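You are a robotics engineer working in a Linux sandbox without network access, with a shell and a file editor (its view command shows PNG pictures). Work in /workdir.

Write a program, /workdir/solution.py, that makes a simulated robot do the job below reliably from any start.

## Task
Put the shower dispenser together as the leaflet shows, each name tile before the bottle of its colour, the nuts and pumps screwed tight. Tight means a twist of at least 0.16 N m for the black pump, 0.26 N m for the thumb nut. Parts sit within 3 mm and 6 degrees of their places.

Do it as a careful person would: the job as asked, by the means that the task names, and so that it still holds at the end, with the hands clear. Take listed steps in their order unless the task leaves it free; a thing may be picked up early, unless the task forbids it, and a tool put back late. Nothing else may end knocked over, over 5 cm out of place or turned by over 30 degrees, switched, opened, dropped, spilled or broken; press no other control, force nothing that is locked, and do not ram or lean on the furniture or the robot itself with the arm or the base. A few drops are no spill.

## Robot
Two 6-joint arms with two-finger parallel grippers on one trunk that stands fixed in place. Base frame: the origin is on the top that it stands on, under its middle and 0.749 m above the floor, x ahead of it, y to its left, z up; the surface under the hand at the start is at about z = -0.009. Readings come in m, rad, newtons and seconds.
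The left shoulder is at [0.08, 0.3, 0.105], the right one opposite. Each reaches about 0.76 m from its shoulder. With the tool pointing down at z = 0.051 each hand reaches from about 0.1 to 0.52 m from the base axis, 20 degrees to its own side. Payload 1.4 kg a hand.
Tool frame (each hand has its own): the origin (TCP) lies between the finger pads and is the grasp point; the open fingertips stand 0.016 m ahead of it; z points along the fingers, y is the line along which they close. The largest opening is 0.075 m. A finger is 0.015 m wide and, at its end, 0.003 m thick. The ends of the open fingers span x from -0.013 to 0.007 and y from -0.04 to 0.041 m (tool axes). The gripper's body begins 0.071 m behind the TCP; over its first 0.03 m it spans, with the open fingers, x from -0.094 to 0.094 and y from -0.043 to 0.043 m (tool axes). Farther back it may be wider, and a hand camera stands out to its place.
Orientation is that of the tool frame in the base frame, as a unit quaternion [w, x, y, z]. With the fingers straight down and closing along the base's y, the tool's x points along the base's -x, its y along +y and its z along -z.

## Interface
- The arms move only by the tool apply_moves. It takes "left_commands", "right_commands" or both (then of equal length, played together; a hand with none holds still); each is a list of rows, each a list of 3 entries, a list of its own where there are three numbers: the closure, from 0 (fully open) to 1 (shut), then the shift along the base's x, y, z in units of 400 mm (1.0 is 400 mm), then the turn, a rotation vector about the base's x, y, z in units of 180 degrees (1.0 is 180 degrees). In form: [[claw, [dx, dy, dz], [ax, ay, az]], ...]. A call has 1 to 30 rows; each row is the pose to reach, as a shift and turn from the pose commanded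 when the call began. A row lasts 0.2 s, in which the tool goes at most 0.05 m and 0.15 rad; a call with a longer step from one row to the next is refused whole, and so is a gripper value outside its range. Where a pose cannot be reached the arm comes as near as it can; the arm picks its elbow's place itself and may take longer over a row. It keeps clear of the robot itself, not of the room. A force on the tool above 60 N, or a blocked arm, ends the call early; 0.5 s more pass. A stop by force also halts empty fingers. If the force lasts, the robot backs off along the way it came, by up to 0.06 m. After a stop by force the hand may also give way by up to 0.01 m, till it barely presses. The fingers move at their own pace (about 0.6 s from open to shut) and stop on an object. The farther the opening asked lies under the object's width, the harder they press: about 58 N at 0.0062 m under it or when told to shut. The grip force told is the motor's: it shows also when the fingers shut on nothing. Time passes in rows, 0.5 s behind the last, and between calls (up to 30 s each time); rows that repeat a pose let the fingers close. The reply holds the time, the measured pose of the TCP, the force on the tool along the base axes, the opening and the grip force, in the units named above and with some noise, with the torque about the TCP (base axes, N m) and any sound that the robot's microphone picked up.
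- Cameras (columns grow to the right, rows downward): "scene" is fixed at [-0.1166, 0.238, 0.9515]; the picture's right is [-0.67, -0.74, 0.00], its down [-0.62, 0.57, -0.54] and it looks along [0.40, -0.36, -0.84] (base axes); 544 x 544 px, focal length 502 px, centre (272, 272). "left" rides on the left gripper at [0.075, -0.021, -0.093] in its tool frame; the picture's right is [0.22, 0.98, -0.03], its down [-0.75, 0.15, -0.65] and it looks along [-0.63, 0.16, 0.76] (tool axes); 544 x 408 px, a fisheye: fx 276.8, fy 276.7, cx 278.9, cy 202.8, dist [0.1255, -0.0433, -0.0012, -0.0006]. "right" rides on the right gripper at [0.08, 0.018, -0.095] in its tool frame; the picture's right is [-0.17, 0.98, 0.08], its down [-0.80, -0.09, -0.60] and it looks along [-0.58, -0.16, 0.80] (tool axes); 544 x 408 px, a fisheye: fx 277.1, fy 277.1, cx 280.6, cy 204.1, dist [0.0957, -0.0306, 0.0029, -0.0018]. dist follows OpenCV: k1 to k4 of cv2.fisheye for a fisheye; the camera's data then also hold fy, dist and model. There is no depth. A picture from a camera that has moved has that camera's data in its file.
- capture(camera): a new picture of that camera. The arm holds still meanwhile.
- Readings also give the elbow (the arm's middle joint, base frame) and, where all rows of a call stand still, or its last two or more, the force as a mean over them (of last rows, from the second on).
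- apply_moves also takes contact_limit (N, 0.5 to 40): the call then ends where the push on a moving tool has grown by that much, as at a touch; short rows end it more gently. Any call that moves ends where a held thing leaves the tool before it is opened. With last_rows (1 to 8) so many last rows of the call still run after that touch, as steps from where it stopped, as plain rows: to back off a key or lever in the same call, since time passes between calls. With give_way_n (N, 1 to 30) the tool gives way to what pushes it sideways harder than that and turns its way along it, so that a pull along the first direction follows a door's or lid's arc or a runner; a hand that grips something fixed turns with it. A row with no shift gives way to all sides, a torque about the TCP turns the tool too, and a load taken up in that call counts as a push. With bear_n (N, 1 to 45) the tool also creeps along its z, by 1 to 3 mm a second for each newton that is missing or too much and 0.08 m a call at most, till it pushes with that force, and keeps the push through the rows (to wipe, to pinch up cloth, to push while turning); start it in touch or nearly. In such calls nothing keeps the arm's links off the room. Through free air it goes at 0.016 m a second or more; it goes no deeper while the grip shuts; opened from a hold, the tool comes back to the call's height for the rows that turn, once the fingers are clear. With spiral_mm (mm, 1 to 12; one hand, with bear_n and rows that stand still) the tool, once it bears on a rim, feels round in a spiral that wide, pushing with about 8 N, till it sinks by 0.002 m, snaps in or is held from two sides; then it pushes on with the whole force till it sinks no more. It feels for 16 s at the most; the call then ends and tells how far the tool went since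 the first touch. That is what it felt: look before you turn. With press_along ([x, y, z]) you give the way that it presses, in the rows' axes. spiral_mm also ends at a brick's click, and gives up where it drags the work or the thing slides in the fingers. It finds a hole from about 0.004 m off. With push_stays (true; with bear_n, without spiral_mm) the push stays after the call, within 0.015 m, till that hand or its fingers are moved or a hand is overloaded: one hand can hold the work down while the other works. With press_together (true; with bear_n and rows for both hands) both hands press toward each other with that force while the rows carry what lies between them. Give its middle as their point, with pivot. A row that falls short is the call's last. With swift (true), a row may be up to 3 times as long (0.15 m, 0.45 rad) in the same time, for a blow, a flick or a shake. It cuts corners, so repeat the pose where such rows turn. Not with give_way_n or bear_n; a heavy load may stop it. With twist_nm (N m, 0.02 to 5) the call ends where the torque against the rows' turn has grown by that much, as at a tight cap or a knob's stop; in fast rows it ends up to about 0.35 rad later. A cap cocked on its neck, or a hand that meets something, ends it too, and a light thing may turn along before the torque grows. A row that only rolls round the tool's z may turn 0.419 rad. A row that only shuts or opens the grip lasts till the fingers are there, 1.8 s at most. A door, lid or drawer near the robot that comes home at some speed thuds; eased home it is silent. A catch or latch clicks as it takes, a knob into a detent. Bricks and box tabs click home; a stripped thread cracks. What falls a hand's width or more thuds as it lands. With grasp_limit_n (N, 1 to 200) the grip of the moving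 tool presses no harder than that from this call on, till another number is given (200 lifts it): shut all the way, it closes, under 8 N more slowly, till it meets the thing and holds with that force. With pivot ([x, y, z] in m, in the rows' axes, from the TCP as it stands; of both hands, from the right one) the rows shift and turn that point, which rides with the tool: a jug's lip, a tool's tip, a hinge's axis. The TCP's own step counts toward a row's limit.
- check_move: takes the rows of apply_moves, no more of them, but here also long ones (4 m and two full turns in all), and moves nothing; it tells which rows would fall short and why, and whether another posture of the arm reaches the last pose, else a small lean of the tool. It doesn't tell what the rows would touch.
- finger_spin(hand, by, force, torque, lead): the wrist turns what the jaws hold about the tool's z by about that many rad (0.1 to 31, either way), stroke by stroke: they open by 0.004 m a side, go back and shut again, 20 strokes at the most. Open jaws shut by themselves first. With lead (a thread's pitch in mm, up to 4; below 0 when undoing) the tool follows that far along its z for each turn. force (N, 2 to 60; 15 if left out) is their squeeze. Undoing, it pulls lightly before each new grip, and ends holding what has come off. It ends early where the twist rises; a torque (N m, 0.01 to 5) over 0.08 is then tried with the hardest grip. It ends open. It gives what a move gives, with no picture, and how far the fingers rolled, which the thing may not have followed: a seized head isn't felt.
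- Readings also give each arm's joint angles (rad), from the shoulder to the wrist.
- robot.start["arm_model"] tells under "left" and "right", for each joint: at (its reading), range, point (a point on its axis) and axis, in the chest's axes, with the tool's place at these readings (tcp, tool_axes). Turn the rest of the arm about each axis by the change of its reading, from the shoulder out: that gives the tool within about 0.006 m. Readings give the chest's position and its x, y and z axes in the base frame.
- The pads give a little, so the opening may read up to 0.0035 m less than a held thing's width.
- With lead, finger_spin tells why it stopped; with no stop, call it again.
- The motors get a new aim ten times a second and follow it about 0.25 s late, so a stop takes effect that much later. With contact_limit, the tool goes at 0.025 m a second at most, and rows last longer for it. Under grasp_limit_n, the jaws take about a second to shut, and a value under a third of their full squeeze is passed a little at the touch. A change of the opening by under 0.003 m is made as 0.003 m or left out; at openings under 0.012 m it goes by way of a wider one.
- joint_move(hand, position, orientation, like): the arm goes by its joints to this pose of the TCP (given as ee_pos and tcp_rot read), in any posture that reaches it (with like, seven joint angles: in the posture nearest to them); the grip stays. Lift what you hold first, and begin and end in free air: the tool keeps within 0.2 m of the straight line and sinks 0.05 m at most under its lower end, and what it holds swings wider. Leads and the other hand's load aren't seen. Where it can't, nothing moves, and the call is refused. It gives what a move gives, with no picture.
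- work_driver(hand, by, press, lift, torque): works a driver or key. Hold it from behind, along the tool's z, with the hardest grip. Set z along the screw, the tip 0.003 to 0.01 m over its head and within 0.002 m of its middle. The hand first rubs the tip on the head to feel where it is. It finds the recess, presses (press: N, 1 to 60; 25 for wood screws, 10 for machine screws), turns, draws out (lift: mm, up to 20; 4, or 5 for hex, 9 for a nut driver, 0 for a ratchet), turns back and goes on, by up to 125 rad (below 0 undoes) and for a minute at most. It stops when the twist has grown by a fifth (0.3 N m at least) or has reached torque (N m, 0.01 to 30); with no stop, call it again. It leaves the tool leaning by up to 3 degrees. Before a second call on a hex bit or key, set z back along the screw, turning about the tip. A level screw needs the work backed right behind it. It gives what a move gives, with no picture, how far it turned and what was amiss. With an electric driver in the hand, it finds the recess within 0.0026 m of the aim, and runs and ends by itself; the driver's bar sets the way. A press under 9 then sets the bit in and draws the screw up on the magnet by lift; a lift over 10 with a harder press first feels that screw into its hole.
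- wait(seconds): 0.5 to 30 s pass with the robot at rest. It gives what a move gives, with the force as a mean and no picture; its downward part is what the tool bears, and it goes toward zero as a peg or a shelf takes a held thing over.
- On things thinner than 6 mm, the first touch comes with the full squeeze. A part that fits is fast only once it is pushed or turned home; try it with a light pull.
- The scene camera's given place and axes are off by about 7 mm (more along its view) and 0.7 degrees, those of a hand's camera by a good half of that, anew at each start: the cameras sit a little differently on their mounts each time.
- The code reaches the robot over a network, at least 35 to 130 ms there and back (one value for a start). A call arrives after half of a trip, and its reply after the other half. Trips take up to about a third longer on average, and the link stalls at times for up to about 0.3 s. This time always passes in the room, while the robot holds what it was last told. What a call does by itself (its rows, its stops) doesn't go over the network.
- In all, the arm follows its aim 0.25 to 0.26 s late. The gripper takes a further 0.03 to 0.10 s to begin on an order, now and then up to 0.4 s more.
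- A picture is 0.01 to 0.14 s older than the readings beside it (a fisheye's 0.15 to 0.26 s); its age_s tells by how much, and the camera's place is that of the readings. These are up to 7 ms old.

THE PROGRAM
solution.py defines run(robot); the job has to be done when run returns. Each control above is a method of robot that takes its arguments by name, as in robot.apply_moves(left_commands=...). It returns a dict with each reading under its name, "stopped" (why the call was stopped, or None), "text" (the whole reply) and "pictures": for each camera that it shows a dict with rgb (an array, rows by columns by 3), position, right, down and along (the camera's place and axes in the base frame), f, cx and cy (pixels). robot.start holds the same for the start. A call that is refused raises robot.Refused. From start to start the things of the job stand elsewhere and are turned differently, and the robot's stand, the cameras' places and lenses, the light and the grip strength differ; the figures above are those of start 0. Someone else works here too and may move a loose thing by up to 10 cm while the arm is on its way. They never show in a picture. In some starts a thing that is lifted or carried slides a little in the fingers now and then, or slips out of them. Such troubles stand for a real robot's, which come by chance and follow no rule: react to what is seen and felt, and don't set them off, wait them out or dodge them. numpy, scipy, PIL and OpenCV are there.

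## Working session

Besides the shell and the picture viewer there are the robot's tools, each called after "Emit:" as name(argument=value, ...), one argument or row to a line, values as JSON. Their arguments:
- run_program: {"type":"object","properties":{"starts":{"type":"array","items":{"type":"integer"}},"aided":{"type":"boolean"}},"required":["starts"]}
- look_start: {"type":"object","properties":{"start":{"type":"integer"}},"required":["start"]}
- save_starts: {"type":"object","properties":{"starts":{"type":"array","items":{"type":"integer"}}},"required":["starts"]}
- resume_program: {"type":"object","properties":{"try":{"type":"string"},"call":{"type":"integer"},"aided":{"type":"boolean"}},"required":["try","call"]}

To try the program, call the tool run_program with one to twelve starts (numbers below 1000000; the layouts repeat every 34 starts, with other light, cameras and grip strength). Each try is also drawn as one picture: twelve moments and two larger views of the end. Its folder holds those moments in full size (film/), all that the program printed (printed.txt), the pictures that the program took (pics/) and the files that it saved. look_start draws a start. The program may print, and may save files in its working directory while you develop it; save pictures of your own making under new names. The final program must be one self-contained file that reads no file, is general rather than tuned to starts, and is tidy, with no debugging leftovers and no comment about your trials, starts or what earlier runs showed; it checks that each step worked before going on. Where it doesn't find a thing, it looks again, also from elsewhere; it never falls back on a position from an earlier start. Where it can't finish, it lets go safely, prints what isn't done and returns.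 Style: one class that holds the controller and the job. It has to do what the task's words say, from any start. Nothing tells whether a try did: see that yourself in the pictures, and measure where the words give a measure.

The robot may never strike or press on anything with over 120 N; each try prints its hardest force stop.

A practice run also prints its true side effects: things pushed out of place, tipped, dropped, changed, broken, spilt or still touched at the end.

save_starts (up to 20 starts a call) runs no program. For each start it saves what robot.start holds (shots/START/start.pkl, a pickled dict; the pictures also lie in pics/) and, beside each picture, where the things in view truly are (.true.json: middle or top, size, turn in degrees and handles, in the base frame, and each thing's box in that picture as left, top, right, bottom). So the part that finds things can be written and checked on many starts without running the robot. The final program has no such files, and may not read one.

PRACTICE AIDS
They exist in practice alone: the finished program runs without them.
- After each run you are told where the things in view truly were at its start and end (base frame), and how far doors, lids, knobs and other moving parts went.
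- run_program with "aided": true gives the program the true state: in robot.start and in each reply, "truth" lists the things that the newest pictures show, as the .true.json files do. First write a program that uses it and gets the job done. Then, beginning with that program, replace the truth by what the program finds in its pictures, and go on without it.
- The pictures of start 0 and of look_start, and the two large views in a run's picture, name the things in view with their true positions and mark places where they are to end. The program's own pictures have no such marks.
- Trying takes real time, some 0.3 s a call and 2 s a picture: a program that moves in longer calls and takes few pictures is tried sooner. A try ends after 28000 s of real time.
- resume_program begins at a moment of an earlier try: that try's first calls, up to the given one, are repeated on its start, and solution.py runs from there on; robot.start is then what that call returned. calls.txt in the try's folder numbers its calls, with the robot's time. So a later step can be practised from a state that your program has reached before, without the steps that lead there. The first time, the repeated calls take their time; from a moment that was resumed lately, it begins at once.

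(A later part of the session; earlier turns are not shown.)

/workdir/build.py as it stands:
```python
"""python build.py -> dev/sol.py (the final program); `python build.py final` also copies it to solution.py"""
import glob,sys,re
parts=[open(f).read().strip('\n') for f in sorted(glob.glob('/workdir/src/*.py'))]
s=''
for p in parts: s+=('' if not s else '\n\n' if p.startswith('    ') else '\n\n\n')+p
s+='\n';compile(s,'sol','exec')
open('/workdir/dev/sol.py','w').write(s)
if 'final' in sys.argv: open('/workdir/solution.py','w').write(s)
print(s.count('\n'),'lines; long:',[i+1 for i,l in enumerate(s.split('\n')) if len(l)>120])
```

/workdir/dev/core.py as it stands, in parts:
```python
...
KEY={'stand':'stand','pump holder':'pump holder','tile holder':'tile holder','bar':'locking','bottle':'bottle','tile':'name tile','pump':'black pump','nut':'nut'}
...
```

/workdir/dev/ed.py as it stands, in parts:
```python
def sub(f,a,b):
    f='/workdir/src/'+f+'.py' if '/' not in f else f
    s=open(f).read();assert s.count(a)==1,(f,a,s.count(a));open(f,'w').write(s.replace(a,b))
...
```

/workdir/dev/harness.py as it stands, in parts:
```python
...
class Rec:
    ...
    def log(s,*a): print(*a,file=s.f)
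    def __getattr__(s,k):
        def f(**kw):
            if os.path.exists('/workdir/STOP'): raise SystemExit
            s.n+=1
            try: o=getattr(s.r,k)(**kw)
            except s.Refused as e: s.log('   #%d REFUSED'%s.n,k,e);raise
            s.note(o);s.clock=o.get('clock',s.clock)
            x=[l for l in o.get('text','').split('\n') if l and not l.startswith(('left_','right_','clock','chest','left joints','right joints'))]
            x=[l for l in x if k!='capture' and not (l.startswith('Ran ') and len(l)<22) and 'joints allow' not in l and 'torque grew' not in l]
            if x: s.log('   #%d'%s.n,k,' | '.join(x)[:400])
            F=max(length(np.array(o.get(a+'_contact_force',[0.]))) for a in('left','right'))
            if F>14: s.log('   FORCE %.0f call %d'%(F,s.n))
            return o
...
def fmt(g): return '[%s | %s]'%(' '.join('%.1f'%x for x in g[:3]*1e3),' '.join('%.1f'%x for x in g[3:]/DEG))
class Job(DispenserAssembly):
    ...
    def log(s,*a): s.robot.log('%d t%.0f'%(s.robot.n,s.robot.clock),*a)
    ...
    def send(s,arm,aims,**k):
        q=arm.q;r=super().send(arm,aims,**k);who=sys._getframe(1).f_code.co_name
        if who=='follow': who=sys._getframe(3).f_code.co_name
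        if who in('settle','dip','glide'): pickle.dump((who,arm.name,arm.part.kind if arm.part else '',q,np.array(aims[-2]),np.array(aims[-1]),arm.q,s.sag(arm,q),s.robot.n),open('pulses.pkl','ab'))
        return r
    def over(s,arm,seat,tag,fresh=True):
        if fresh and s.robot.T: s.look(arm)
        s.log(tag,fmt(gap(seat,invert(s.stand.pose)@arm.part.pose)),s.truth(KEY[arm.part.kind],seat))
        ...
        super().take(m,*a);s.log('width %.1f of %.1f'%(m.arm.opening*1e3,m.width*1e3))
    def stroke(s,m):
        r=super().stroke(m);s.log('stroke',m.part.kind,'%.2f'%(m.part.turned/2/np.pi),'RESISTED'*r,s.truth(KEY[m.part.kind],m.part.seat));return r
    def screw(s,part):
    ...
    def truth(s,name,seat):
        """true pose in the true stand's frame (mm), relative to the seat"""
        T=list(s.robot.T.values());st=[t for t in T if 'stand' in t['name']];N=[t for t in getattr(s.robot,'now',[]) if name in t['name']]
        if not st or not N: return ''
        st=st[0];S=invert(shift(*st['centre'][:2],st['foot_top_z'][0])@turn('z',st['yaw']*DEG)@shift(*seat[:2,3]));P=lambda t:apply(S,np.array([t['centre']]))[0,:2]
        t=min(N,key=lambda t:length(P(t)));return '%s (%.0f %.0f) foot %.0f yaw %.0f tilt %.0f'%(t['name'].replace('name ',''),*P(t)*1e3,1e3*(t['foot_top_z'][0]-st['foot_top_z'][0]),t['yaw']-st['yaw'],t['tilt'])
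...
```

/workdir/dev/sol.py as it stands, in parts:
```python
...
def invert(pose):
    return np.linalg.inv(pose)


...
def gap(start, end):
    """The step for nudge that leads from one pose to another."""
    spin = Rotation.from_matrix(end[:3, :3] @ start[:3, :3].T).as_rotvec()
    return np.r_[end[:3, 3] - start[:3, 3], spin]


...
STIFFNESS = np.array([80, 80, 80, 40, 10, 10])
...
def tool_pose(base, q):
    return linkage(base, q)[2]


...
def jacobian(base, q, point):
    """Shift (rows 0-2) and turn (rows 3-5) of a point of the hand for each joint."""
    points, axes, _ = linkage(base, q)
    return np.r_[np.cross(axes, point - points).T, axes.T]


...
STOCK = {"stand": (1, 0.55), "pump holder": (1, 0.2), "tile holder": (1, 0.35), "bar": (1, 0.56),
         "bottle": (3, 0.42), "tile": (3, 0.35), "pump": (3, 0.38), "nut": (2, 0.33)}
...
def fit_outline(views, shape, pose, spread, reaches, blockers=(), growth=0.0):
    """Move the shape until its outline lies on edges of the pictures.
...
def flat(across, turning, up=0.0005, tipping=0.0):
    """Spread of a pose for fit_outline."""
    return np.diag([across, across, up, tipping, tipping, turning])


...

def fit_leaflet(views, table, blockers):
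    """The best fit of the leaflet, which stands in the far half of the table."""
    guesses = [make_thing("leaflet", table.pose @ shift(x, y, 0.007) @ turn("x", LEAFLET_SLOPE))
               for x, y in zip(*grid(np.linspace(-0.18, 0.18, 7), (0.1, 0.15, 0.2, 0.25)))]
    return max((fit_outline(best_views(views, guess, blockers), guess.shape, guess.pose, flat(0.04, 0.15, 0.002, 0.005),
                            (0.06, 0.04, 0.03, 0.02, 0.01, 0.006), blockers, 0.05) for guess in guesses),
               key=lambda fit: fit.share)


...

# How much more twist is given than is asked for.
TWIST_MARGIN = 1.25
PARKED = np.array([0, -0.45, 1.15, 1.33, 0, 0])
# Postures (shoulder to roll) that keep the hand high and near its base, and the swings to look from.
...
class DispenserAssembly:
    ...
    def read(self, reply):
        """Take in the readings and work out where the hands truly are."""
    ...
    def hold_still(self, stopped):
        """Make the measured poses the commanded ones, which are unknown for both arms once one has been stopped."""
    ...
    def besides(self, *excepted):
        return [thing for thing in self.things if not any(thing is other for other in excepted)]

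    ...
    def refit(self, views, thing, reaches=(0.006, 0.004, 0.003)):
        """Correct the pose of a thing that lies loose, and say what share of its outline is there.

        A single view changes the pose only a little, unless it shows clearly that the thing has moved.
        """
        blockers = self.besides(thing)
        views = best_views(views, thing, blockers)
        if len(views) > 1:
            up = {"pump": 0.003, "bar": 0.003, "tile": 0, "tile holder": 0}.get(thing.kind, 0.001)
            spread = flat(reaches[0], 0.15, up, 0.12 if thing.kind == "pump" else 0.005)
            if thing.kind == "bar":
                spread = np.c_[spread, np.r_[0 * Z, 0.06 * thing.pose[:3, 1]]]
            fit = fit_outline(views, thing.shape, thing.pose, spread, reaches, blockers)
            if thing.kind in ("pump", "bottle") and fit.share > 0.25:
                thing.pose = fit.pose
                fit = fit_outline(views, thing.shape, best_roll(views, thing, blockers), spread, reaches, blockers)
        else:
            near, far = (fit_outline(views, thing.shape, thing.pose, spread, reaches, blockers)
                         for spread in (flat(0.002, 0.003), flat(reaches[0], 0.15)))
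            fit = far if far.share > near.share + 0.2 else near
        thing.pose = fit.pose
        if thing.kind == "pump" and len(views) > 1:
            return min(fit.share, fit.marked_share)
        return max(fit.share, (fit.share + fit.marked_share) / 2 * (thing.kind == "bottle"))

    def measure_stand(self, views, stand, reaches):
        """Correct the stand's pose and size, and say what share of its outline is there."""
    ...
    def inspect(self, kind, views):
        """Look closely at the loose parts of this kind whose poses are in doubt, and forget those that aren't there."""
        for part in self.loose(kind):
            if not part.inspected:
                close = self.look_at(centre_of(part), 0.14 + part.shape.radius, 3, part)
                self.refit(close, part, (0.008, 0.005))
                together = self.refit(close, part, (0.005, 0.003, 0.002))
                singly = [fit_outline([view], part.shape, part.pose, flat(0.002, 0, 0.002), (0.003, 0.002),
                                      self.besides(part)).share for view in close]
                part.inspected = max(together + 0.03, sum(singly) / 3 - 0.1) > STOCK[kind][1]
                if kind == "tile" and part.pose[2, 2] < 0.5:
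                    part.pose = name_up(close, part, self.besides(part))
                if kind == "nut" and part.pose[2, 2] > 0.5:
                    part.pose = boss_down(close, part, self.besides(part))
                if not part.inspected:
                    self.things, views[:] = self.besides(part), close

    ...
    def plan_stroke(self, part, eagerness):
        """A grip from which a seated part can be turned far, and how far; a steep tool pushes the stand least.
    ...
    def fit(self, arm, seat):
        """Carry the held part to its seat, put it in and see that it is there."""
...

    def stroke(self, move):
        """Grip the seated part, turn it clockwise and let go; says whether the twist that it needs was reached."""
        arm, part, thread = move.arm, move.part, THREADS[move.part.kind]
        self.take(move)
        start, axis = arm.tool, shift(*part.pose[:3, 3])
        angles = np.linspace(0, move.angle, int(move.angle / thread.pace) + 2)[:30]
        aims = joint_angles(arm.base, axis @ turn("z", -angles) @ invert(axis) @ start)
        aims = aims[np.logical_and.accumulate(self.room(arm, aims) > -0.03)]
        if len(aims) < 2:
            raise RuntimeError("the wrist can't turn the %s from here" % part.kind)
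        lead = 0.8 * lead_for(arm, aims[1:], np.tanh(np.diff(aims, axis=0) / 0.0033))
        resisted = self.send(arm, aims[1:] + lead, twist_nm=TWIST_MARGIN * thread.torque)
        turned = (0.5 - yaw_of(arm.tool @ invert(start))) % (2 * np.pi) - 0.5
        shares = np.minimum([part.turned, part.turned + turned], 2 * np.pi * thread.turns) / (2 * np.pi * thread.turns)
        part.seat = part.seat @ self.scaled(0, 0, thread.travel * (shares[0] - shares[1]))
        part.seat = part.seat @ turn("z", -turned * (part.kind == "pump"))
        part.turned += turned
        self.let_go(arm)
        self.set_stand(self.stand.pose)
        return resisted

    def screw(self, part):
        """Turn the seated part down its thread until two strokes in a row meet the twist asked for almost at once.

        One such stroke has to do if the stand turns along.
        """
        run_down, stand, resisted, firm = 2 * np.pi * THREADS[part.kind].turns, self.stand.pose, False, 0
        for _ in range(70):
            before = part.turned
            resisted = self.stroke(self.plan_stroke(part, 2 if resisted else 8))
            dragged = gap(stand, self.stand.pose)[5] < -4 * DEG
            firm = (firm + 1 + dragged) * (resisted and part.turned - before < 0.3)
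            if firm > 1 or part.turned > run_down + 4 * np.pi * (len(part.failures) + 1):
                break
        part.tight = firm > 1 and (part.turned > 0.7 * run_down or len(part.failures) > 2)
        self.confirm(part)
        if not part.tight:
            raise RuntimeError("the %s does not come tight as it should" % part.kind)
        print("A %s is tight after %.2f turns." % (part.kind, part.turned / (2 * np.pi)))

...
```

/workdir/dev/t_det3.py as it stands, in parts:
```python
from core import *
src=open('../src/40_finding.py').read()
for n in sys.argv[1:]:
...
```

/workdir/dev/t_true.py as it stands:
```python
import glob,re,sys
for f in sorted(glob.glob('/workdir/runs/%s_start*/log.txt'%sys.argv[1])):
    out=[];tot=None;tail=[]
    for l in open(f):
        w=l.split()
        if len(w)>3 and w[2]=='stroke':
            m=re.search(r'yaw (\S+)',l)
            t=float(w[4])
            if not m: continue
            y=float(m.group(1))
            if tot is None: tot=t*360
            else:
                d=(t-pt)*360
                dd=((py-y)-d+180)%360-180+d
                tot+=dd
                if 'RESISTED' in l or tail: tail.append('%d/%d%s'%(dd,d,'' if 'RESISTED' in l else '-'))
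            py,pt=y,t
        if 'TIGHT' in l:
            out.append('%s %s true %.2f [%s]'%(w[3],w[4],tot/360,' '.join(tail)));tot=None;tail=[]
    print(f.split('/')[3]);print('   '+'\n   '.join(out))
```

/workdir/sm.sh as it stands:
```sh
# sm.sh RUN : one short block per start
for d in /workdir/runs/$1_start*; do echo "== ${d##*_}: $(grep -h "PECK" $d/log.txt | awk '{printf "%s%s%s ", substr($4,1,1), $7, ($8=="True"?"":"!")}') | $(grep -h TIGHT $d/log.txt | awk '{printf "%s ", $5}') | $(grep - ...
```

```bash
cd /workdir/dev && cat ed.py && cat > e.py <<'E'
from ed import *
sub('40_finding','''def fit_leaflet(''','''def share_singly(views, thing, blockers, reaches):
    """The share of the thing's outline that is there if each view may be a little off, less what chance adds."""
    fits = [fit_outline([view], thing.shape, thing.pose, flat(0.002, 0.005, 0.002), reaches, blockers) for view in views]
    return sum(fit.share for fit in fits) / max(len(fits), 3) - 0.1


def fit_leaflet(''')
sub('40_finding','''    fits = [fit_outline([view], thing.shape, thing.pose, flat(0.002, 0.005, 0.002), reaches, blockers) for view in views]
    return sum(fit.share for fit in fits) / max(len(fits), 3) - 0.1''','''    spread = flat(0.002, 0.005, 0.002)
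    shares = [fit_outline([view], thing.shape, thing.pose, spread, reaches, blockers).share for view in views]
    return sum(shares) / max(len(shares), 3) - 0.1''')
sub('60_seeing','''            return min(fit.share, fit.marked_share)
''','''            return min(fit.share, fit.marked_share)
        if thing.kind == "bar":
            return max(fit.share, share_singly(views, thing, blockers, (0.005, 0.003, 0.002)))
''')
sub('60_seeing','''                singly = [fit_outline([view], part.shape, part.pose, flat(0.002, 0, 0.002), (0.003, 0.002),
                                      self.besides(part)).share for view in close]
                part.inspected = max(together + 0.03, sum(singly) / 3 - 0.1) > STOCK[kind][1]
''','''                singly = share_singly(close, part, self.besides(part), (0.003, 0.002))
                part.inspected = max(together + 0.03, singly) > STOCK[kind][1]
''')
sub('50_motion','''# How much more twist is given than is asked for.
TWIST_MARGIN = 1.25
''','''# How much more twist is given than is asked for, and how hard the stand is pressed on the table meanwhile.
TWIST_MARGIN, HOLD_DOWN = 1.25, 14
''')
sub('70_handling','''    def stroke(self, move):
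        """Grip the seated part, turn it clockwise and let go; says whether the twist that it needs was reached."""
''','''    def stroke(self, move, push):
        """Grip the seated part, turn it clockwise and let go; says whether the twist that it needs was reached.

        The joints are strained so that they push straight down with this force, lest the stand turn along.
        """
''')
sub('70_handling','''        resisted = self.send(arm, aims[1:] + lead, twist_nm=TWIST_MARGIN * thread.torque)
''','''        aims -= [push * jacobian(arm.base, q, axis[:3, 3])[2] / STIFFNESS for q in aims]
        self.send(arm, aims[[0, 0]])
        resisted = self.send(arm, aims[1:] + lead, twist_nm=TWIST_MARGIN * thread.torque)
        self.send(arm, [arm.q])
''')
sub('70_handling','''            before = part.turned
            resisted = self.stroke(self.plan_stroke(part, 2 if resisted else 8))
''','''            before, move = part.turned, self.plan_stroke(part, 2 if resisted else 8)
            resisted = self.stroke(move, HOLD_DOWN * (resisted or before + move.angle > 0.7 * run_down))
''')
s=open('harness.py').read()
s=s.replace('''    def stroke(s,m):
        r=super().stroke(m);s.log('stroke',m.part.kind,'%.2f'%(m.part.turned/2/np.pi),'RESISTED'*r,s.truth(KEY[m.part.kind],m.part.seat));return r''','''    def stroke(s,m,push=0):
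        r=super().stroke(m,push);st=[t for t in s.robot.T.values() if 'stand' in t['name']]
        s.log('stroke',m.part.kind,'%.2f'%(m.part.turned/2/np.pi),'RESISTED'*r,s.truth(KEY[m.part.kind],m.part.seat),'push %d'%push,'STAND',*[(t['centre'],t['yaw']) for t in st]);return r''')
s=s.replace('''        if who=='follow': who''','''        if who=='stroke': s.log('   wrench',s.reply[arm.name+'_contact_force'],s.reply[arm.name+'_ft_torque'],'moved',fmt(gap(tool_pose(arm.base,q)@invert(arm.grasp),arm.part.pose)),'grip %.1f %.0f'%(arm.opening*1e3,s.reply[arm.name+'_finger_force']))
        if who=='follow': who''')
s=s.replace('''    def over(s,''','''    def hold_still(s,arm):
        s.log('   atstop',s.reply[arm.name+'_contact_force'],s.reply[arm.name+'_ft_torque']);super().hold_still(arm)
    def over(s,''').replace('if F>14:','if F>24:')
open('harness.py','w').write(s)
E
python e.py && cd .. && python build.py && cat data/whole_full.py
```

```text
def sub(f,a,b):
    f='/workdir/src/'+f+'.py' if '/' not in f else f
    s=open(f).read();assert s.count(a)==1,(f,a,s.count(a));open(f,'w').write(s.replace(a,b))
def meth(f,name,new):
    """replace a method or function by new text"""
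    import re
    f='/workdir/src/'+f+'.py' if '/' not in f else f
    s=open(f).read();m=re.search(r'^( *)def %s\('%name,s,re.M);assert m,name
    e=re.search(r'^ {0,%d}\S'%len(m.group(1)),s[m.end():].split('\n',1)[1],re.M)
    end=len(s) if not e else s.index('\n',m.end())+1+e.start()
    old=s[m.start():end];tail=old[len(old.rstrip('\n')):]
    open(f,'w').write(s[:m.start()]+(new.strip('\n')+tail if new else '')+s[end:])
2054 lines; long: []
import sys
sys.path.insert(0,'/workdir/dev')
from harness import *
def run(robot):
    j=begin(robot);j.run()
```

```bash
cd /workdir && cp solution.py data/final_045.py && sed 's/j.run()/j.skip=("tile",);j.run()/' data/whole_full.py > solution.py && cat solution.py
```

```text
import sys
sys.path.insert(0,'/workdir/dev')
from harness import *
def run(robot):
    j=begin(robot);j.skip=("tile",);j.run()
```

Emit:
run_program(
  starts=[124,113,123,103,118,121],
  aided=true,
)

```text
start 124: the program ran to its end; ended at 3446 s after 1670 calls; force stops 0; side effects: none; picture: runs/047_start124/film.png
truly, at the start (base frame, m): orange bottle middle [0.277, 0.194, 0.06], turned -55.0 degrees; orange name tile middle [0.196, 0.107, 0.021], turned 122.0 degrees; cream bottle middle [0.166, -0.097, 0.06], turned 173.0 degrees; cream name tile middle [0.233, 0.049, 0.021], turned -58.0 degrees; teal bottle middle [0.45, -0.18, 0.06], turned 66.0 degrees; teal name tile middle [0.159, 0.166, 0.021], turned -58.0 degrees; locking bar middle [0.251, -0.198, 0.016], turned 97.0 degrees; black pump middle [0.35, -0.672, 0.019], turned -55.0 degrees; black pump middle [0.311, -0.39, 0.019], turned -58.0 degrees; black pump middle [0.491, -0.242, 0.019], turned -58.0 degrees; thumb nut middle [0.171, -0.309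, 0.006], turned -5.0 degrees; thumb nut middle [0.335, -0.404, 0.006], turned -142.0 degrees; dispenser stand middle [0.353, -0.215, 0.059], turned -84.0 degrees; bar rest middle [0.246, -0.199, 0.006], turned -86.0 degrees; pump holder middle [0.445, -0.553, 0.096], turned 118.0 degrees; tile holder middle [0.196, 0.107, 0.007], turned -58.0 degrees
truly, at the end (base frame, m): orange bottle middle [0.365, -0.138, 0.068], turned 179.0 degrees; orange name tile middle [0.196, 0.107, 0.021], turned 122.0 degrees; cream bottle middle [0.365, -0.206, 0.068], turned 89.0 degrees; cream name tile middle [0.233, 0.049, 0.021], turned -58.0 degrees; teal bottle middle [0.364, -0.276, 0.068], turned -1.0 degrees; teal name tile middle [0.159, 0.166, 0.021], turned -58.0 degrees; locking bar middle [0.365, -0.207, 0.107], turned -90.0 degrees; black pump middle [0.359, -0.272, 0.097], turned -130.0 degrees; black pump middle [0.358, -0.204, 0.097], turned -112.0 degrees; black pump middle [0.371, -0.136, 0.097], turned 102.0 degrees; thumb nut middle [0.366, -0.087, 0.117], turned -11.0 degrees; thumb nut middle [0.364, -0.327, 0.117], turned -22.0 degrees; bar rest middle [0.246, -0.199, 0.006], turned -86.0 degrees; dispenser stand middle [0.35, -0.207, 0.059], turned -90.0 degrees
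Mishap: the nut does not sit in its place
A nut is tight after 5.65 turns.
A nut is tight after 5.70 turns.
A pump is tight after 1.73 turns.
A pump is tight after 1.73 turns.
Mishap: the left arm falls short
A pump is tight after 1.72 turns.
Not done: 3 x tile

start 113: the program ran to its end; ended at 3078 s after 1558 calls; force stops 0; side effects: none; picture: runs/047_start113/film.png
truly, at the start (base frame, m): orange bottle middle [0.407, 0.018, 0.061], turned 149.0 degrees; orange name tile middle [0.302, 0.045, 0.018], turned 140.0 degrees; cream bottle middle [0.455, -0.291, 0.061], turned -169.0 degrees; cream name tile middle [0.188, 0.142, 0.018], turned 140.0 degrees; teal bottle middle [0.366, 0.108, 0.061], turned -61.0 degrees; teal name tile middle [0.245, 0.094, 0.018], turned 140.0 degrees; locking bar middle [0.181, -0.156, 0.014], turned 97.0 degrees; black pump middle [0.172, -0.446, 0.012], turned 157.0 degrees; black pump middle [0.141, -0.633, 0.016], turned -171.0 degrees; black pump middle [0.265, -0.519, 0.008], turned -101.0 degrees; thumb nut middle [0.176, -0.61, 0.003], turned -170.0 degrees; thumb nut middle [0.469, -0.436, 0.003], turned 17.0 degrees; dispenser stand middle [0.345, -0.213, 0.06], turned -84.0 degrees; pump holder middle [0.33, -0.502, 0.045], turned -95.0 degrees; leaflet middle [0.61, -0.176, 0.137], turned -85.0 degrees; tile holder middle [0.245, 0.094, 0.004], turned -40.0 degrees
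truly, at the end (base frame, m): orange bottle middle [0.345, -0.134, 0.069], turned 93.0 degrees; orange name tile middle [0.302, 0.045, 0.018], turned 140.0 degrees; cream bottle middle [0.349, -0.207, 0.069], turned -177.0 degrees; cream name tile middle [0.188, 0.142, 0.018], turned 140.0 degrees; teal bottle middle [0.354, -0.282, 0.069], turned 2.0 degrees; teal name tile middle [0.245, 0.094, 0.018], turned 140.0 degrees; locking bar middle [0.348, -0.208, 0.112], turned -87.0 degrees; black pump middle [0.36, -0.285, 0.101], turned 63.0 degrees; black pump middle [0.35, -0.139, 0.101], turned 44.0 degrees; black pump middle [0.352, -0.214, 0.101], turned 23.0 degrees; thumb nut middle [0.357, -0.336, 0.122], turned 21.0 degrees; thumb nut middle [0.342, -0.079, 0.122], turned 0.0 degrees; dispenser stand middle [0.333, -0.208, 0.06], turned -87.0 degrees; pump holder middle [0.33, -0.502, 0.045], turned -95.0 degrees
A nut is tight after 6.39 turns.
A nut is tight after 6.43 turns.
A pump is tight after 2.26 turns.
A pump is tight after 2.26 turns.
A pump is tight after 2.26 turns.
Not done: 3 x tile

start 123: the program ran to its end; ended at 3322 s after 1635 calls; force stops 0; side effects: none; picture: runs/047_start123/film.png
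truly, at the start (base frame, m): orange bottle middle [0.417, 0.483, 0.061], turned -39.0 degrees; orange name tile middle [0.309, 0.301, 0.02], turned 99.0 degrees; cream bottle middle [0.076, 0.461, 0.061], turned 121.0 degrees; cream name tile middle [0.298, 0.371, 0.02], turned 99.0 degrees; teal bottle middle [0.419, 0.176, 0.061], turned 115.0 degrees; teal name tile middle [0.286, 0.441, 0.02], turned 99.0 degrees; locking bar middle [0.194, 0.094, 0.016], turned 93.0 degrees; black pump middle [0.171, -0.067, 0.021], turned 171.0 degrees; black pump middle [0.194, -0.267, 0.014], turned -122.0 degrees; black pump middle [0.245, -0.102, 0.023], turned -48.0 degrees; thumb nut middle [0.118, -0.007, 0.006], turned 43.0 degrees; thumb nut middle [0.204, -0.077, 0.006], turned -144.0 degrees; pump holder middle [0.351, -0.249, 0.046], turned -109.0 degrees; tile holder middle [0.298, 0.371, 0.006], turned -81.0 degrees; dispenser stand middle [0.3, 0.1, 0.06], turned -89.0 degrees; leaflet middle [0.603, 0.163, 0.136], turned -93.0 degrees
truly, at the end (base frame, m): orange bottle middle [0.321, 0.172, 0.068], turned 176.0 degrees; orange name tile middle [0.309, 0.301, 0.02], turned 99.0 degrees; cream bottle middle [0.318, 0.101, 0.068], turned -3.0 degrees; cream name tile middle [0.298, 0.371, 0.02], turned 99.0 degrees; teal bottle middle [0.314, 0.031, 0.068], turned -4.0 degrees; teal name tile middle [0.286, 0.441, 0.02], turned 99.0 degrees; locking bar middle [0.316, 0.102, 0.109], turned 87.0 degrees; black pump middle [0.324, 0.1, 0.098], turned 81.0 degrees; black pump middle [0.31, 0.025, 0.098], turned -32.0 degrees; black pump middle [0.324, 0.179, 0.098], turned 157.0 degrees; thumb nut middle [0.312, -0.021, 0.119], turned 106.0 degrees;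 thumb nut middle [0.323, 0.224, 0.119], turned 28.0 degrees; pump holder middle [0.351, -0.249, 0.046], turned -109.0 degrees; tile holder middle [0.298, 0.371, 0.006], turned -81.0 degrees
A nut is tight after 6.74 turns.
A nut is tight after 6.68 turns.
A pump is tight after 2.20 turns.
A pump is tight after 2.21 turns.
A pump is tight after 2.21 turns.
Not done: 3 x tile

start 103: the program ran to its end; ended at 3192 s after 1551 calls; force stops 0; side effects: none; picture: runs/047_start103/film.png
truly, at the start (base frame, m): orange bottle middle [0.548, 0.301, 0.058], turned 127.0 degrees; orange name tile middle [0.304, 0.329, 0.014], turned 58.0 degrees; cream bottle middle [0.407, -0.017, 0.058], turned 25.0 degrees; cream name tile middle [0.264, 0.264, 0.014], turned 58.0 degrees; teal bottle middle [0.153, 0.199, 0.058], turned 147.0 degrees; teal name tile middle [0.345, 0.393, 0.014], turned 58.0 degrees; locking bar middle [0.145, -0.005, 0.008], turned 84.0 degrees; black pump middle [0.293, -0.344, 0.013], turned -178.0 degrees; black pump middle [0.341, -0.443, 0.005], turned 82.0 degrees; black pump middle [0.187, -0.364, 0.017], turned -64.0 degrees; thumb nut middle [0.152, -0.327, -0.002], turned 18.0 degrees; thumb nut middle [0.539, -0.293, -0.002], turned -42.0 degrees; pump holder middle [0.295, -0.285, 0.041], turned -57.0 degrees; tile holder middle [0.304, 0.329, -0.001], turned -122.0 degrees; dispenser stand middle [0.281, 0.005, 0.057], turned -96.0 degrees; leaflet middle [0.616, -0.016, 0.116], turned -91.0 degrees
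truly, at the end (base frame, m): orange bottle middle [0.306, 0.08, 0.066], turned -7.0 degrees; orange name tile middle [0.304, 0.329, 0.014], turned 58.0 degrees; cream name tile middle [0.264, 0.264, 0.014], turned 58.0 degrees; teal bottle middle [0.288, -0.071, 0.066], turned 172.0 degrees; teal name tile middle [0.345, 0.393, 0.014], turned 58.0 degrees; locking bar middle [0.297, 0.003, 0.109], turned 83.0 degrees; black pump middle [0.281, -0.071, 0.098], turned -95.0 degrees; black pump middle [0.29, 0.001, 0.098], turned -69.0 degrees; black pump middle [0.298, 0.078, 0.098], turned -80.0 degrees; thumb nut middle [0.311, 0.135, 0.12], turned -72.0 degrees; thumb nut middle [0.282, -0.127, 0.12], turned 60.0 degrees; pump holder middle [0.295, -0.285, 0.041], turned -57.0 degrees; tile holder middle [0.304, 0.329, -0.001], turned -122.0 degrees
A nut is tight after 7.09 turns.
A nut is tight after 7.26 turns.
A pump is tight after 1.71 turns.
A pump is tight after 1.72 turns.
A pump is tight after 1.73 turns.
Not done: 3 x tile

start 118: the program ran to its end; ended at 2975 s after 1470 calls; force stops 0; side effects: none; picture: runs/047_start118/film.png
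truly, at the start (base frame, m): orange bottle middle [0.359, 0.56, 0.054], turned 99.0 degrees; orange name tile middle [0.147, 0.588, 0.014], turned -81.0 degrees; cream bottle middle [0.302, 0.501, 0.054], turned -19.0 degrees; cream name tile middle [0.158, 0.519, 0.014], turned -81.0 degrees; teal bottle middle [0.375, 0.399, 0.054], turned -2.0 degrees; teal name tile middle [0.169, 0.449, 0.014], turned 99.0 degrees; locking bar middle [0.166, 0.257, 0.008], turned 89.0 degrees; black pump middle [0.248, -0.073, 0.012], turned 147.0 degrees; black pump middle [0.364, -0.198, 0.003], turned 92.0 degrees; black pump middle [0.351, 0.047, 0.014], turned 22.0 degrees; thumb nut middle [0.049, 0.071, -0.001], turned 56.0 degrees; thumb nut middle [0.15, -0.173, -0.001], turned 77.0 degrees; dispenser stand middle [0.313, 0.189, 0.053], turned -73.0 degrees; pump holder middle [0.346, -0.09, 0.039], turned -84.0 degrees; leaflet middle [0.613, 0.187, 0.127], turned -86.0 degrees; bar rest middle [0.166, 0.257, -0.001], turned -91.0 degrees
truly, at the end (base frame, m): orange bottle middle [0.308, 0.267, 0.062], turned 20.0 degrees; orange name tile middle [0.147, 0.588, 0.014], turned -81.0 degrees; cream bottle middle [0.332, 0.201, 0.062], turned -71.0 degrees; cream name tile middle [0.158, 0.519, 0.014], turned -81.0 degrees; teal bottle middle [0.356, 0.135, 0.062], turned -71.0 degrees; teal name tile middle [0.169, 0.449, 0.014], turned 99.0 degrees; locking bar middle [0.331, 0.201, 0.102], turned -70.0 degrees; black pump middle [0.328, 0.207, 0.092], turned -142.0 degrees; black pump middle [0.358, 0.142, 0.092], turned 168.0 degrees; black pump middle [0.305, 0.273, 0.092], turned -155.0 degrees; thumb nut middle [0.374, 0.086, 0.112], turned 167.0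 degrees; thumb nut middle [0.289, 0.316, 0.112], turned -40.0 degrees; dispenser stand middle [0.318, 0.196, 0.053], turned -70.0 degrees; bar rest middle [0.166, 0.257, -0.001], turned -91.0 degrees
A nut is tight after 6.41 turns.
Mishap: the nut is not where it was
A nut is tight after 6.44 turns.
A pump is tight after 2.01 turns.
A pump is tight after 2.00 turns.
A pump is tight after 2.01 turns.
Not done: 3 x tile

start 121: the program ran to its end; ended at 3592 s after 1746 calls; force stops 0; side effects: none; picture: runs/047_start121/film.png
truly, at the start (base frame, m): orange bottle middle [0.289, 0.543, 0.064], turned -13.0 degrees; orange name tile middle [0.194, 0.589, 0.017], turned 98.0 degrees; cream bottle middle [0.463, 0.555, 0.064], turned -104.0 degrees; cream name tile middle [0.183, 0.669, 0.017], turned 98.0 degrees; teal bottle middle [0.117, 0.523, 0.064], turned -78.0 degrees; teal name tile middle [0.205, 0.509, 0.017], turned 98.0 degrees; locking bar middle [0.188, 0.288, 0.009], turned 94.0 degrees; black pump middle [0.182, -0.093, 0.015], turned 120.0 degrees; black pump middle [0.126, 0.125, 0.007], turned 155.0 degrees; black pump middle [0.255, 0.062, 0.016], turned 76.0 degrees; thumb nut middle [0.454, 0.065, 0.001], turned 73.0 degrees; thumb nut middle [0.301, -0.137, 0.001], turned -93.0 degrees; dispenser stand middle [0.295, 0.295, 0.063], turned -83.0 degrees; leaflet middle [0.584, 0.268, 0.12], turned -87.0 degrees; bar rest middle [0.191, 0.287, -0.001], turned -86.0 degrees; pump holder middle [0.363, -0.019, 0.047], turned -65.0 degrees
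truly, at the end (base frame, m): orange bottle middle [0.301, 0.378, 0.073], turned 97.0 degrees; orange name tile middle [0.194, 0.589, 0.017], turned 98.0 degrees; cream bottle middle [0.312, 0.298, 0.073], turned -174.0 degrees; cream name tile middle [0.183, 0.669, 0.017], turned 98.0 degrees; teal bottle middle [0.321, 0.218, 0.073], turned -174.0 degrees; teal name tile middle [0.205, 0.509, 0.017], turned 98.0 degrees; locking bar middle [0.312, 0.298, 0.119], turned 96.0 degrees; black pump middle [0.327, 0.224, 0.107], turned 137.0 degrees; black pump middle [0.317, 0.304, 0.107], turned 138.0 degrees; black pump middle [0.309, 0.378, 0.107], turned 87.0 degrees; thumb nut middle [0.295, 0.438, 0.13], turned 39.0 degrees; thumb nut middle [0.329, 0.159, 0.13], turned 170.0 degrees; dispenser stand middle [0.294, 0.296, 0.063], turned -83.0 degrees; bar rest middle [0.191, 0.287, -0.001], turned -86.0 degrees
A nut is tight after 7.33 turns.
A nut is tight after 7.34 turns.
A pump is tight after 2.15 turns.
Mishap: something keeps the fingers from the pump
Mishap: something keeps the fingers from the pump
A pump is tight after 2.16 turns.
A pump is tight after 2.16 turns.
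Not done: 3 x tile
```

```bash
cd /workdir; ./sm.sh 047; python dev/t_true.py 047; cat > dev/t_push.py <<'E'
import re,sys
L=open('/workdir/runs/%s/log.txt'%sys.argv[1]).read().split('\n');buf=[];tk=''
for l in L:
    w=l.split()
    if len(w)>3 and w[2]=='take': tk='%s lean %s ang %s'%(w[4][0],w[8],w[-1]);buf=[]
    if 'wrench' in l or 'atstop' in l: buf.append(l)
    if len(w)>3 and w[2]=='stroke' and ('push 0' not in l or len(sys.argv)>2):
        W=[b for b in buf if 'wrench' in b];A=[b for b in buf if 'atstop' in b]
        g=lambda b,i:re.findall(r'\[[^\]]*\]',b)[i].replace(',','')
        print(w[0],w[3],w[4],'R' if 'RESIS' in l else ' ',tk,'F0',g(W[0],0),'tz',g(W[0],1).split()[-1],g(W[0],2).split('|')[0],'F1',g((A or W[1:])[0],0),'tz',g((A or W[1:])[0],1).split()[-1],g(W[1],2).split('|')[0],l.split('STAND')[1])
E
python dev/t_push.py 047_start124
```

```text
== start103: b1 b1 b1 b1 b1 n1 n1 p1 p1 p1 p1 p1 p3  | 7.09 7.26 1.71 1.72 1.73  | t3192 346 {'tile': 3}
== start113: b1 b1 b2 b1 b1 n2 n1 p1 p1 p1 p3 p1 p1  | 6.39 6.43 2.26 2.26 2.26  | t3078 259 {'tile': 3}
   MOVED dispenser stand (0.339, -0.211, 0.06) [0.333, -0.209, 0.061] call 1287
== start118: b1 b1 b1 b1 b4 n1 n1 p1 p2 p1 p1 p1 p2  | 6.41 6.44 2.01 2.00 2.01  | t2975 272 {'tile': 3}
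586 t1190 MISHAP nut the nut is not where it was @ advance take
== start121: b1 b1 b1 b1 b1 n1 n1 p1 p1 p1 p7 p1 p1  | 7.33 7.34 2.15 2.16 2.16  | t3592 302 {'tile': 3}
310 t673 SEARCH nut 3 missing 1 -> 0
1381 t2858 MISHAP pump something keeps the fingers from the pump @ advance screw stroke take
1410 t2919 MISHAP pump something keeps the fingers from the pump @ advance screw stroke take
== start123: b1 b1 b1 b1 b1 n1 n1 p1 p3 p1 p2 p1 p2  | 6.74 6.68 2.20 2.21 2.21  | t3322 299 {'tile': 3}
959 t1926 SEARCH pump 3 missing 1 -> 0
== start124: b1 b1 b1 b1 b1 n3 n1 n1 p1 p3 p1 p1 p1 p2  | 5.65 5.70 1.73 1.73 1.72  | t3446 311 {'tile': 3}
   #425 apply_moves heard: thud
435 t938 UNSEATED thumb nut (7 130) foot 0 yaw -94 tilt 0 want foot 117
435 t938 MISHAP nut the nut does not sit in its place @ advance fit confirm
451 t982 SEARCH nut 3 missing 1 -> 0
1462 t2988 MISHAP pump the left arm falls short @ advance fit travel follow send
   MOVED dispenser stand (0.346, -0.208, 0.059) [0.35, -0.207, 0.059] call 1646
047_start103
   nut 7.09 true 6.84 [7/14 5/3]
   nut 7.26 true 6.87 [95/104 2/18 1/17 2/21 1/21 2/28 0/3 -1/7]
   pump 1.71 true 1.71 [9/10 5/3]
   pump 1.72 true 1.71 [4/3 0/3]
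   pump 1.73 true 1.71 [20/21 0/0 0/3]
047_start113
   nut 6.39 true 6.37 [52/50 5/7 5/3]
   nut 6.43 true 6.42 [42/43 4/3 1/3]
   pump 2.26 true 2.25 [-1/0 0/0]
   pump 2.26 true 2.24 [97/100 2/3 -1/0]
   pump 2.26 true 2.25 [49/50 83/82- 35/36- 82/82- 80/79 0/3 0/0]
047_start118
   nut 6.41 true 6.41 [143/140 8/10 0/3]
   nut 6.44 true 6.44 [99/97 6/3 5/7]
   pump 2.01 true 1.99 [110/111 0/0 1/3]
   pump 2.00 true 1.99 [0/3 0/0]
   pump 2.01 true 1.98 [27/28 0/3 0/0]
047_start121
   nut 7.33 true 7.34 [4/7 3/3]
   nut 7.34 true 7.35 [117/118 5/3 3/3]
   pump 2.15 true 2.15 [47/50 0/0 0/0]
   pump 2.16 true 2.14 [60/61 1/3 0/0]
   pump 2.16 true 2.15 [50/46 80/82 0/0 0/3]
047_start123
   nut 6.74 true 6.68 [120/118 3/7 1/14]
   nut 6.68 true 6.68 [16/17 4/3]
   pump 2.20 true 2.19 [23/21 58/61 0/0 -1/0]
   pump 2.21 true 2.20 [13/10 83/82- 107/108- 13/17 0/0]
   pump 2.21 true 2.19 [61/64 0/0 0/3]
047_start124
   nut 5.65 true 5.63 [59/61 5/3 1/3]
   nut 5.70 true 5.70 [20/21 4/0 3/3]
   pump 1.73 true 1.71 [0/0 0/3]
   pump 1.73 true 1.71 [41/43 0/0 0/3]
   pump 1.72 true 1.71 [90/93 0/0 1/0]
671 nut 4.59   r lean -10 ang 105 F0 [2.2 -0.8 15.2] tz -0.05] [-0.5 -0.2 -0.6  F1 [-0.1 -0.6 14.8] tz 0.08] [0.0 -0.9 -0.3   ([0.352, -0.215, 0.059], -85.0)
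682 nut 4.88   r lean -10 ang 105 F0 [1.5 -0.6 10.7] tz 0.0] [-0.2 0.4 -0.8  F1 [-3.5 0.2 11.2] tz 0.06] [-0.5 -2.4 -0.7   ([0.352, -0.214, 0.059], -85.0)
693 nut 5.17   r lean -10 ang 105 F0 [2.6 0.8 15.5] tz -0.04] [-0.6 -0.6 -0.6  F1 [-3.2 0.3 13.0] tz 0.05] [0.4 1.0 -0.1   ([0.352, -0.214, 0.059], -85.0)
704 nut 5.46   r lean -10 ang 105 F0 [2.5 -0.3 15.1] tz -0.01] [-0.1 -0.5 -0.1  F1 [-3.1 -0.8 12.2] tz 0.06] [-0.5 -2.7 -0.6   ([0.351, -0.214, 0.059], -85.0)
717 nut 5.63 R r lean -10 ang 105 F0 [1.6 0.8 12.9] tz -0.03] [-0.5 -0.0 -0.6  F1 [0.8 0.5 3.3] tz -0.21] [0.7 0.2 0.5   ([0.351, -0.214, 0.059], -85.0)
730 nut 5.64 R r lean -10 ang 90 F0 [2.0 -0.9 12.8] tz 0.02] [-0.5 0.0 -1.3  F1 [0.4 1.7 2.7] tz -0.5] [0.8 -0.1 1.3   ([0.351, -0.214, 0.059], -85.0)
743 nut 5.65 R r lean -10 ang 90 F0 [1.5 -0.2 12.2] tz 0.06] [-1.0 1.1 -1.3  F1 [0.6 1.3 2.9] tz -0.23] [0.9 -1.6 1.3   ([0.351, -0.214, 0.059], -85.0)
958 nut 4.63   r lean -20 ang 120 F0 [0.2 0.3 15.5] tz 0.01] [1.0 -1.6 -1.6  F1 [-5.0 -3.6 10.3] tz 0.06] [-1.4 2.1 0.1   ([0.354, -0.21, 0.059], -86.0)
968 nut 4.96   r lean -20 ang 120 F0 [2.6 -0.3 16.4] tz 0.07] [-0.7 -0.5 -1.2  F1 [-3.7 -2.9 11.2] tz 0.08] [-1.7 3.3 -0.1   ([0.354, -0.21, 0.059], -86.0)
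980 nut 5.30   r lean -20 ang 120 F0 [3.1 2.0 16.7] tz 0.01] [0.2 -0.3 -1.6  F1 [-5.0 -2.5 11.5] tz 0.04] [-1.2 3.0 0.5   ([0.354, -0.209, 0.059], -86.0)
991 nut 5.63   r lean -20 ang 120 F0 [3.3 0.3 17.4] tz 0.09] [0.5 -0.8 -1.2  F1 [-4.1 -3.5 10.0] tz 0.23] [-0.9 1.7 -0.4   ([0.354, -0.209, 0.059], -86.0)
1003 nut 5.69 R r lean -20 ang 120 F0 [4.2 0.3 17.8] tz 0.08] [-0.3 -0.4 -1.7  F1 [-1.0 -1.5 1.9] tz -0.18] [-0.1 0.6 1.6   ([0.353, -0.209, 0.059], -86.0)
1015 nut 5.69 R r lean -10 ang 60 F0 [-0.8 0.0 11.3] tz 0.04] [0.0 -0.4 -1.4  F1 [-1.7 2.1 2.9] tz -0.34] [0.2 0.1 1.0   ([0.353, -0.209, 0.059], -86.0)
1031 nut 5.70 R r lean -10 ang 60 F0 [0.7 -0.2 12.3] tz 0.1] [-0.5 0.8 -1.4  F1 [-1.2 1.2 2.7] tz -0.34] [0.6 -0.6 1.5   ([0.353, -0.209, 0.059], -86.0)
1194 pump 1.72   r lean -36 ang 132 F0 [-1.2 0.2 10.1] tz 0.04] [-0.6 -0.9 -1.6  F1 [-3.2 -3.1 11.2] tz 0.2] [1.1 3.4 -0.1   ([0.352, -0.209, 0.059], -86.0)
1217 pump 1.72 R l lean -48 ang 60 F0 [-1.9 4.0 11.2] tz 0.11] [-2.8 -2.5 -6.0  F1 [-3.7 9.3 -1.3] tz 0.05] [2.2 3.1 6.1   ([0.352, -0.209, 0.059], -87.0)
1233 pump 1.73 R l lean -48 ang 60 F0 [-1.8 2.8 11.8] tz 0.11] [-3.0 -2.9 -6.9  F1 [-2.0 9.0 -0.2] tz -0.05] [3.6 0.6 6.9   ([0.352, -0.209, 0.059], -87.0)
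1366 pump 1.40   r lean -36 ang 84 F0 [-0.7 -0.7 14.9] tz 0.03] [1.5 -2.7 -1.5  F1 [-3.2 -5.2 10.3] tz 0.03] [-0.1 3.3 -0.6   ([0.352, -0.209, 0.059], -86.0)
1381 pump 1.60   l lean -48 ang 72 F0 [-3.0 0.1 15.0] tz 0.1] [-2.5 -1.2 -5.3  F1 [-6.2 4.8 9.0] tz 0.05] [9.9 -2.1 -0.8   ([0.352, -0.209, 0.059], -86.0)
1395 pump 1.72 R r lean -36 ang 120 F0 [0.8 -1.2 13.4] tz 0.03] [0.7 -2.2 -2.6  F1 [0.0 -1.3 3.6] tz 0.16] [0.5 2.2 2.1   ([0.352, -0.209, 0.059], -86.0)
1410 pump 1.72 R l lean -36 ang 96 F0 [-0.3 1.3 12.1] tz 0.03] [-1.9 -2.6 -4.2  F1 [-3.3 9.1 -0.3] tz 0.08] [2.3 3.1 5.5   ([0.351, -0.209, 0.059], -87.0)
1425 pump 1.73 R l lean -36 ang 96 F0 [-0.2 -3.8 17.7] tz 0.09] [-2.5 -2.3 -5.0  F1 [-3.5 8.6 0.7] tz -0.04] [1.5 4.1 5.0   ([0.348, -0.208, 0.059], -88.0)
1624 pump 1.46   r lean -80 ang 48 F0 [1.2 -2.4 10.2] tz 0.05] [0.4 0.6 -5.9  F1 [-1.1 -3.7 7.8] tz 0.08] [1.4 2.5 2.8   ([0.346, -0.208, 0.059], -89.0)
1639 pump 1.72 R r lean -36 ang 120 F0 [2.4 -0.3 12.9] tz 0.04] [-0.5 -1.3 -1.5  F1 [2.8 0.9 2.7] tz 0.0] [3.5 1.0 1.3   ([0.346, -0.208, 0.059], -89.0)
1651 pump 1.72 R r lean -36 ang 36 F0 [-0.9 0.7 14.7] tz -0.07] [-0.5 -0.1 -1.5  F1 [3.7 1.3 2.9] tz -0.1] [4.1 3.2 1.7   ([0.35, -0.207, 0.059], -90.0)
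1665 pump 1.72 R r lean -36 ang 36 F0 [-0.5 -0.1 12.9] tz 0.0] [-0.5 1.0 -1.6  F1 [1.7 0.9 1.6] tz 0.18] [2.3 1.1 1.6   ([0.35, -0.207, 0.059], -90.0)
```

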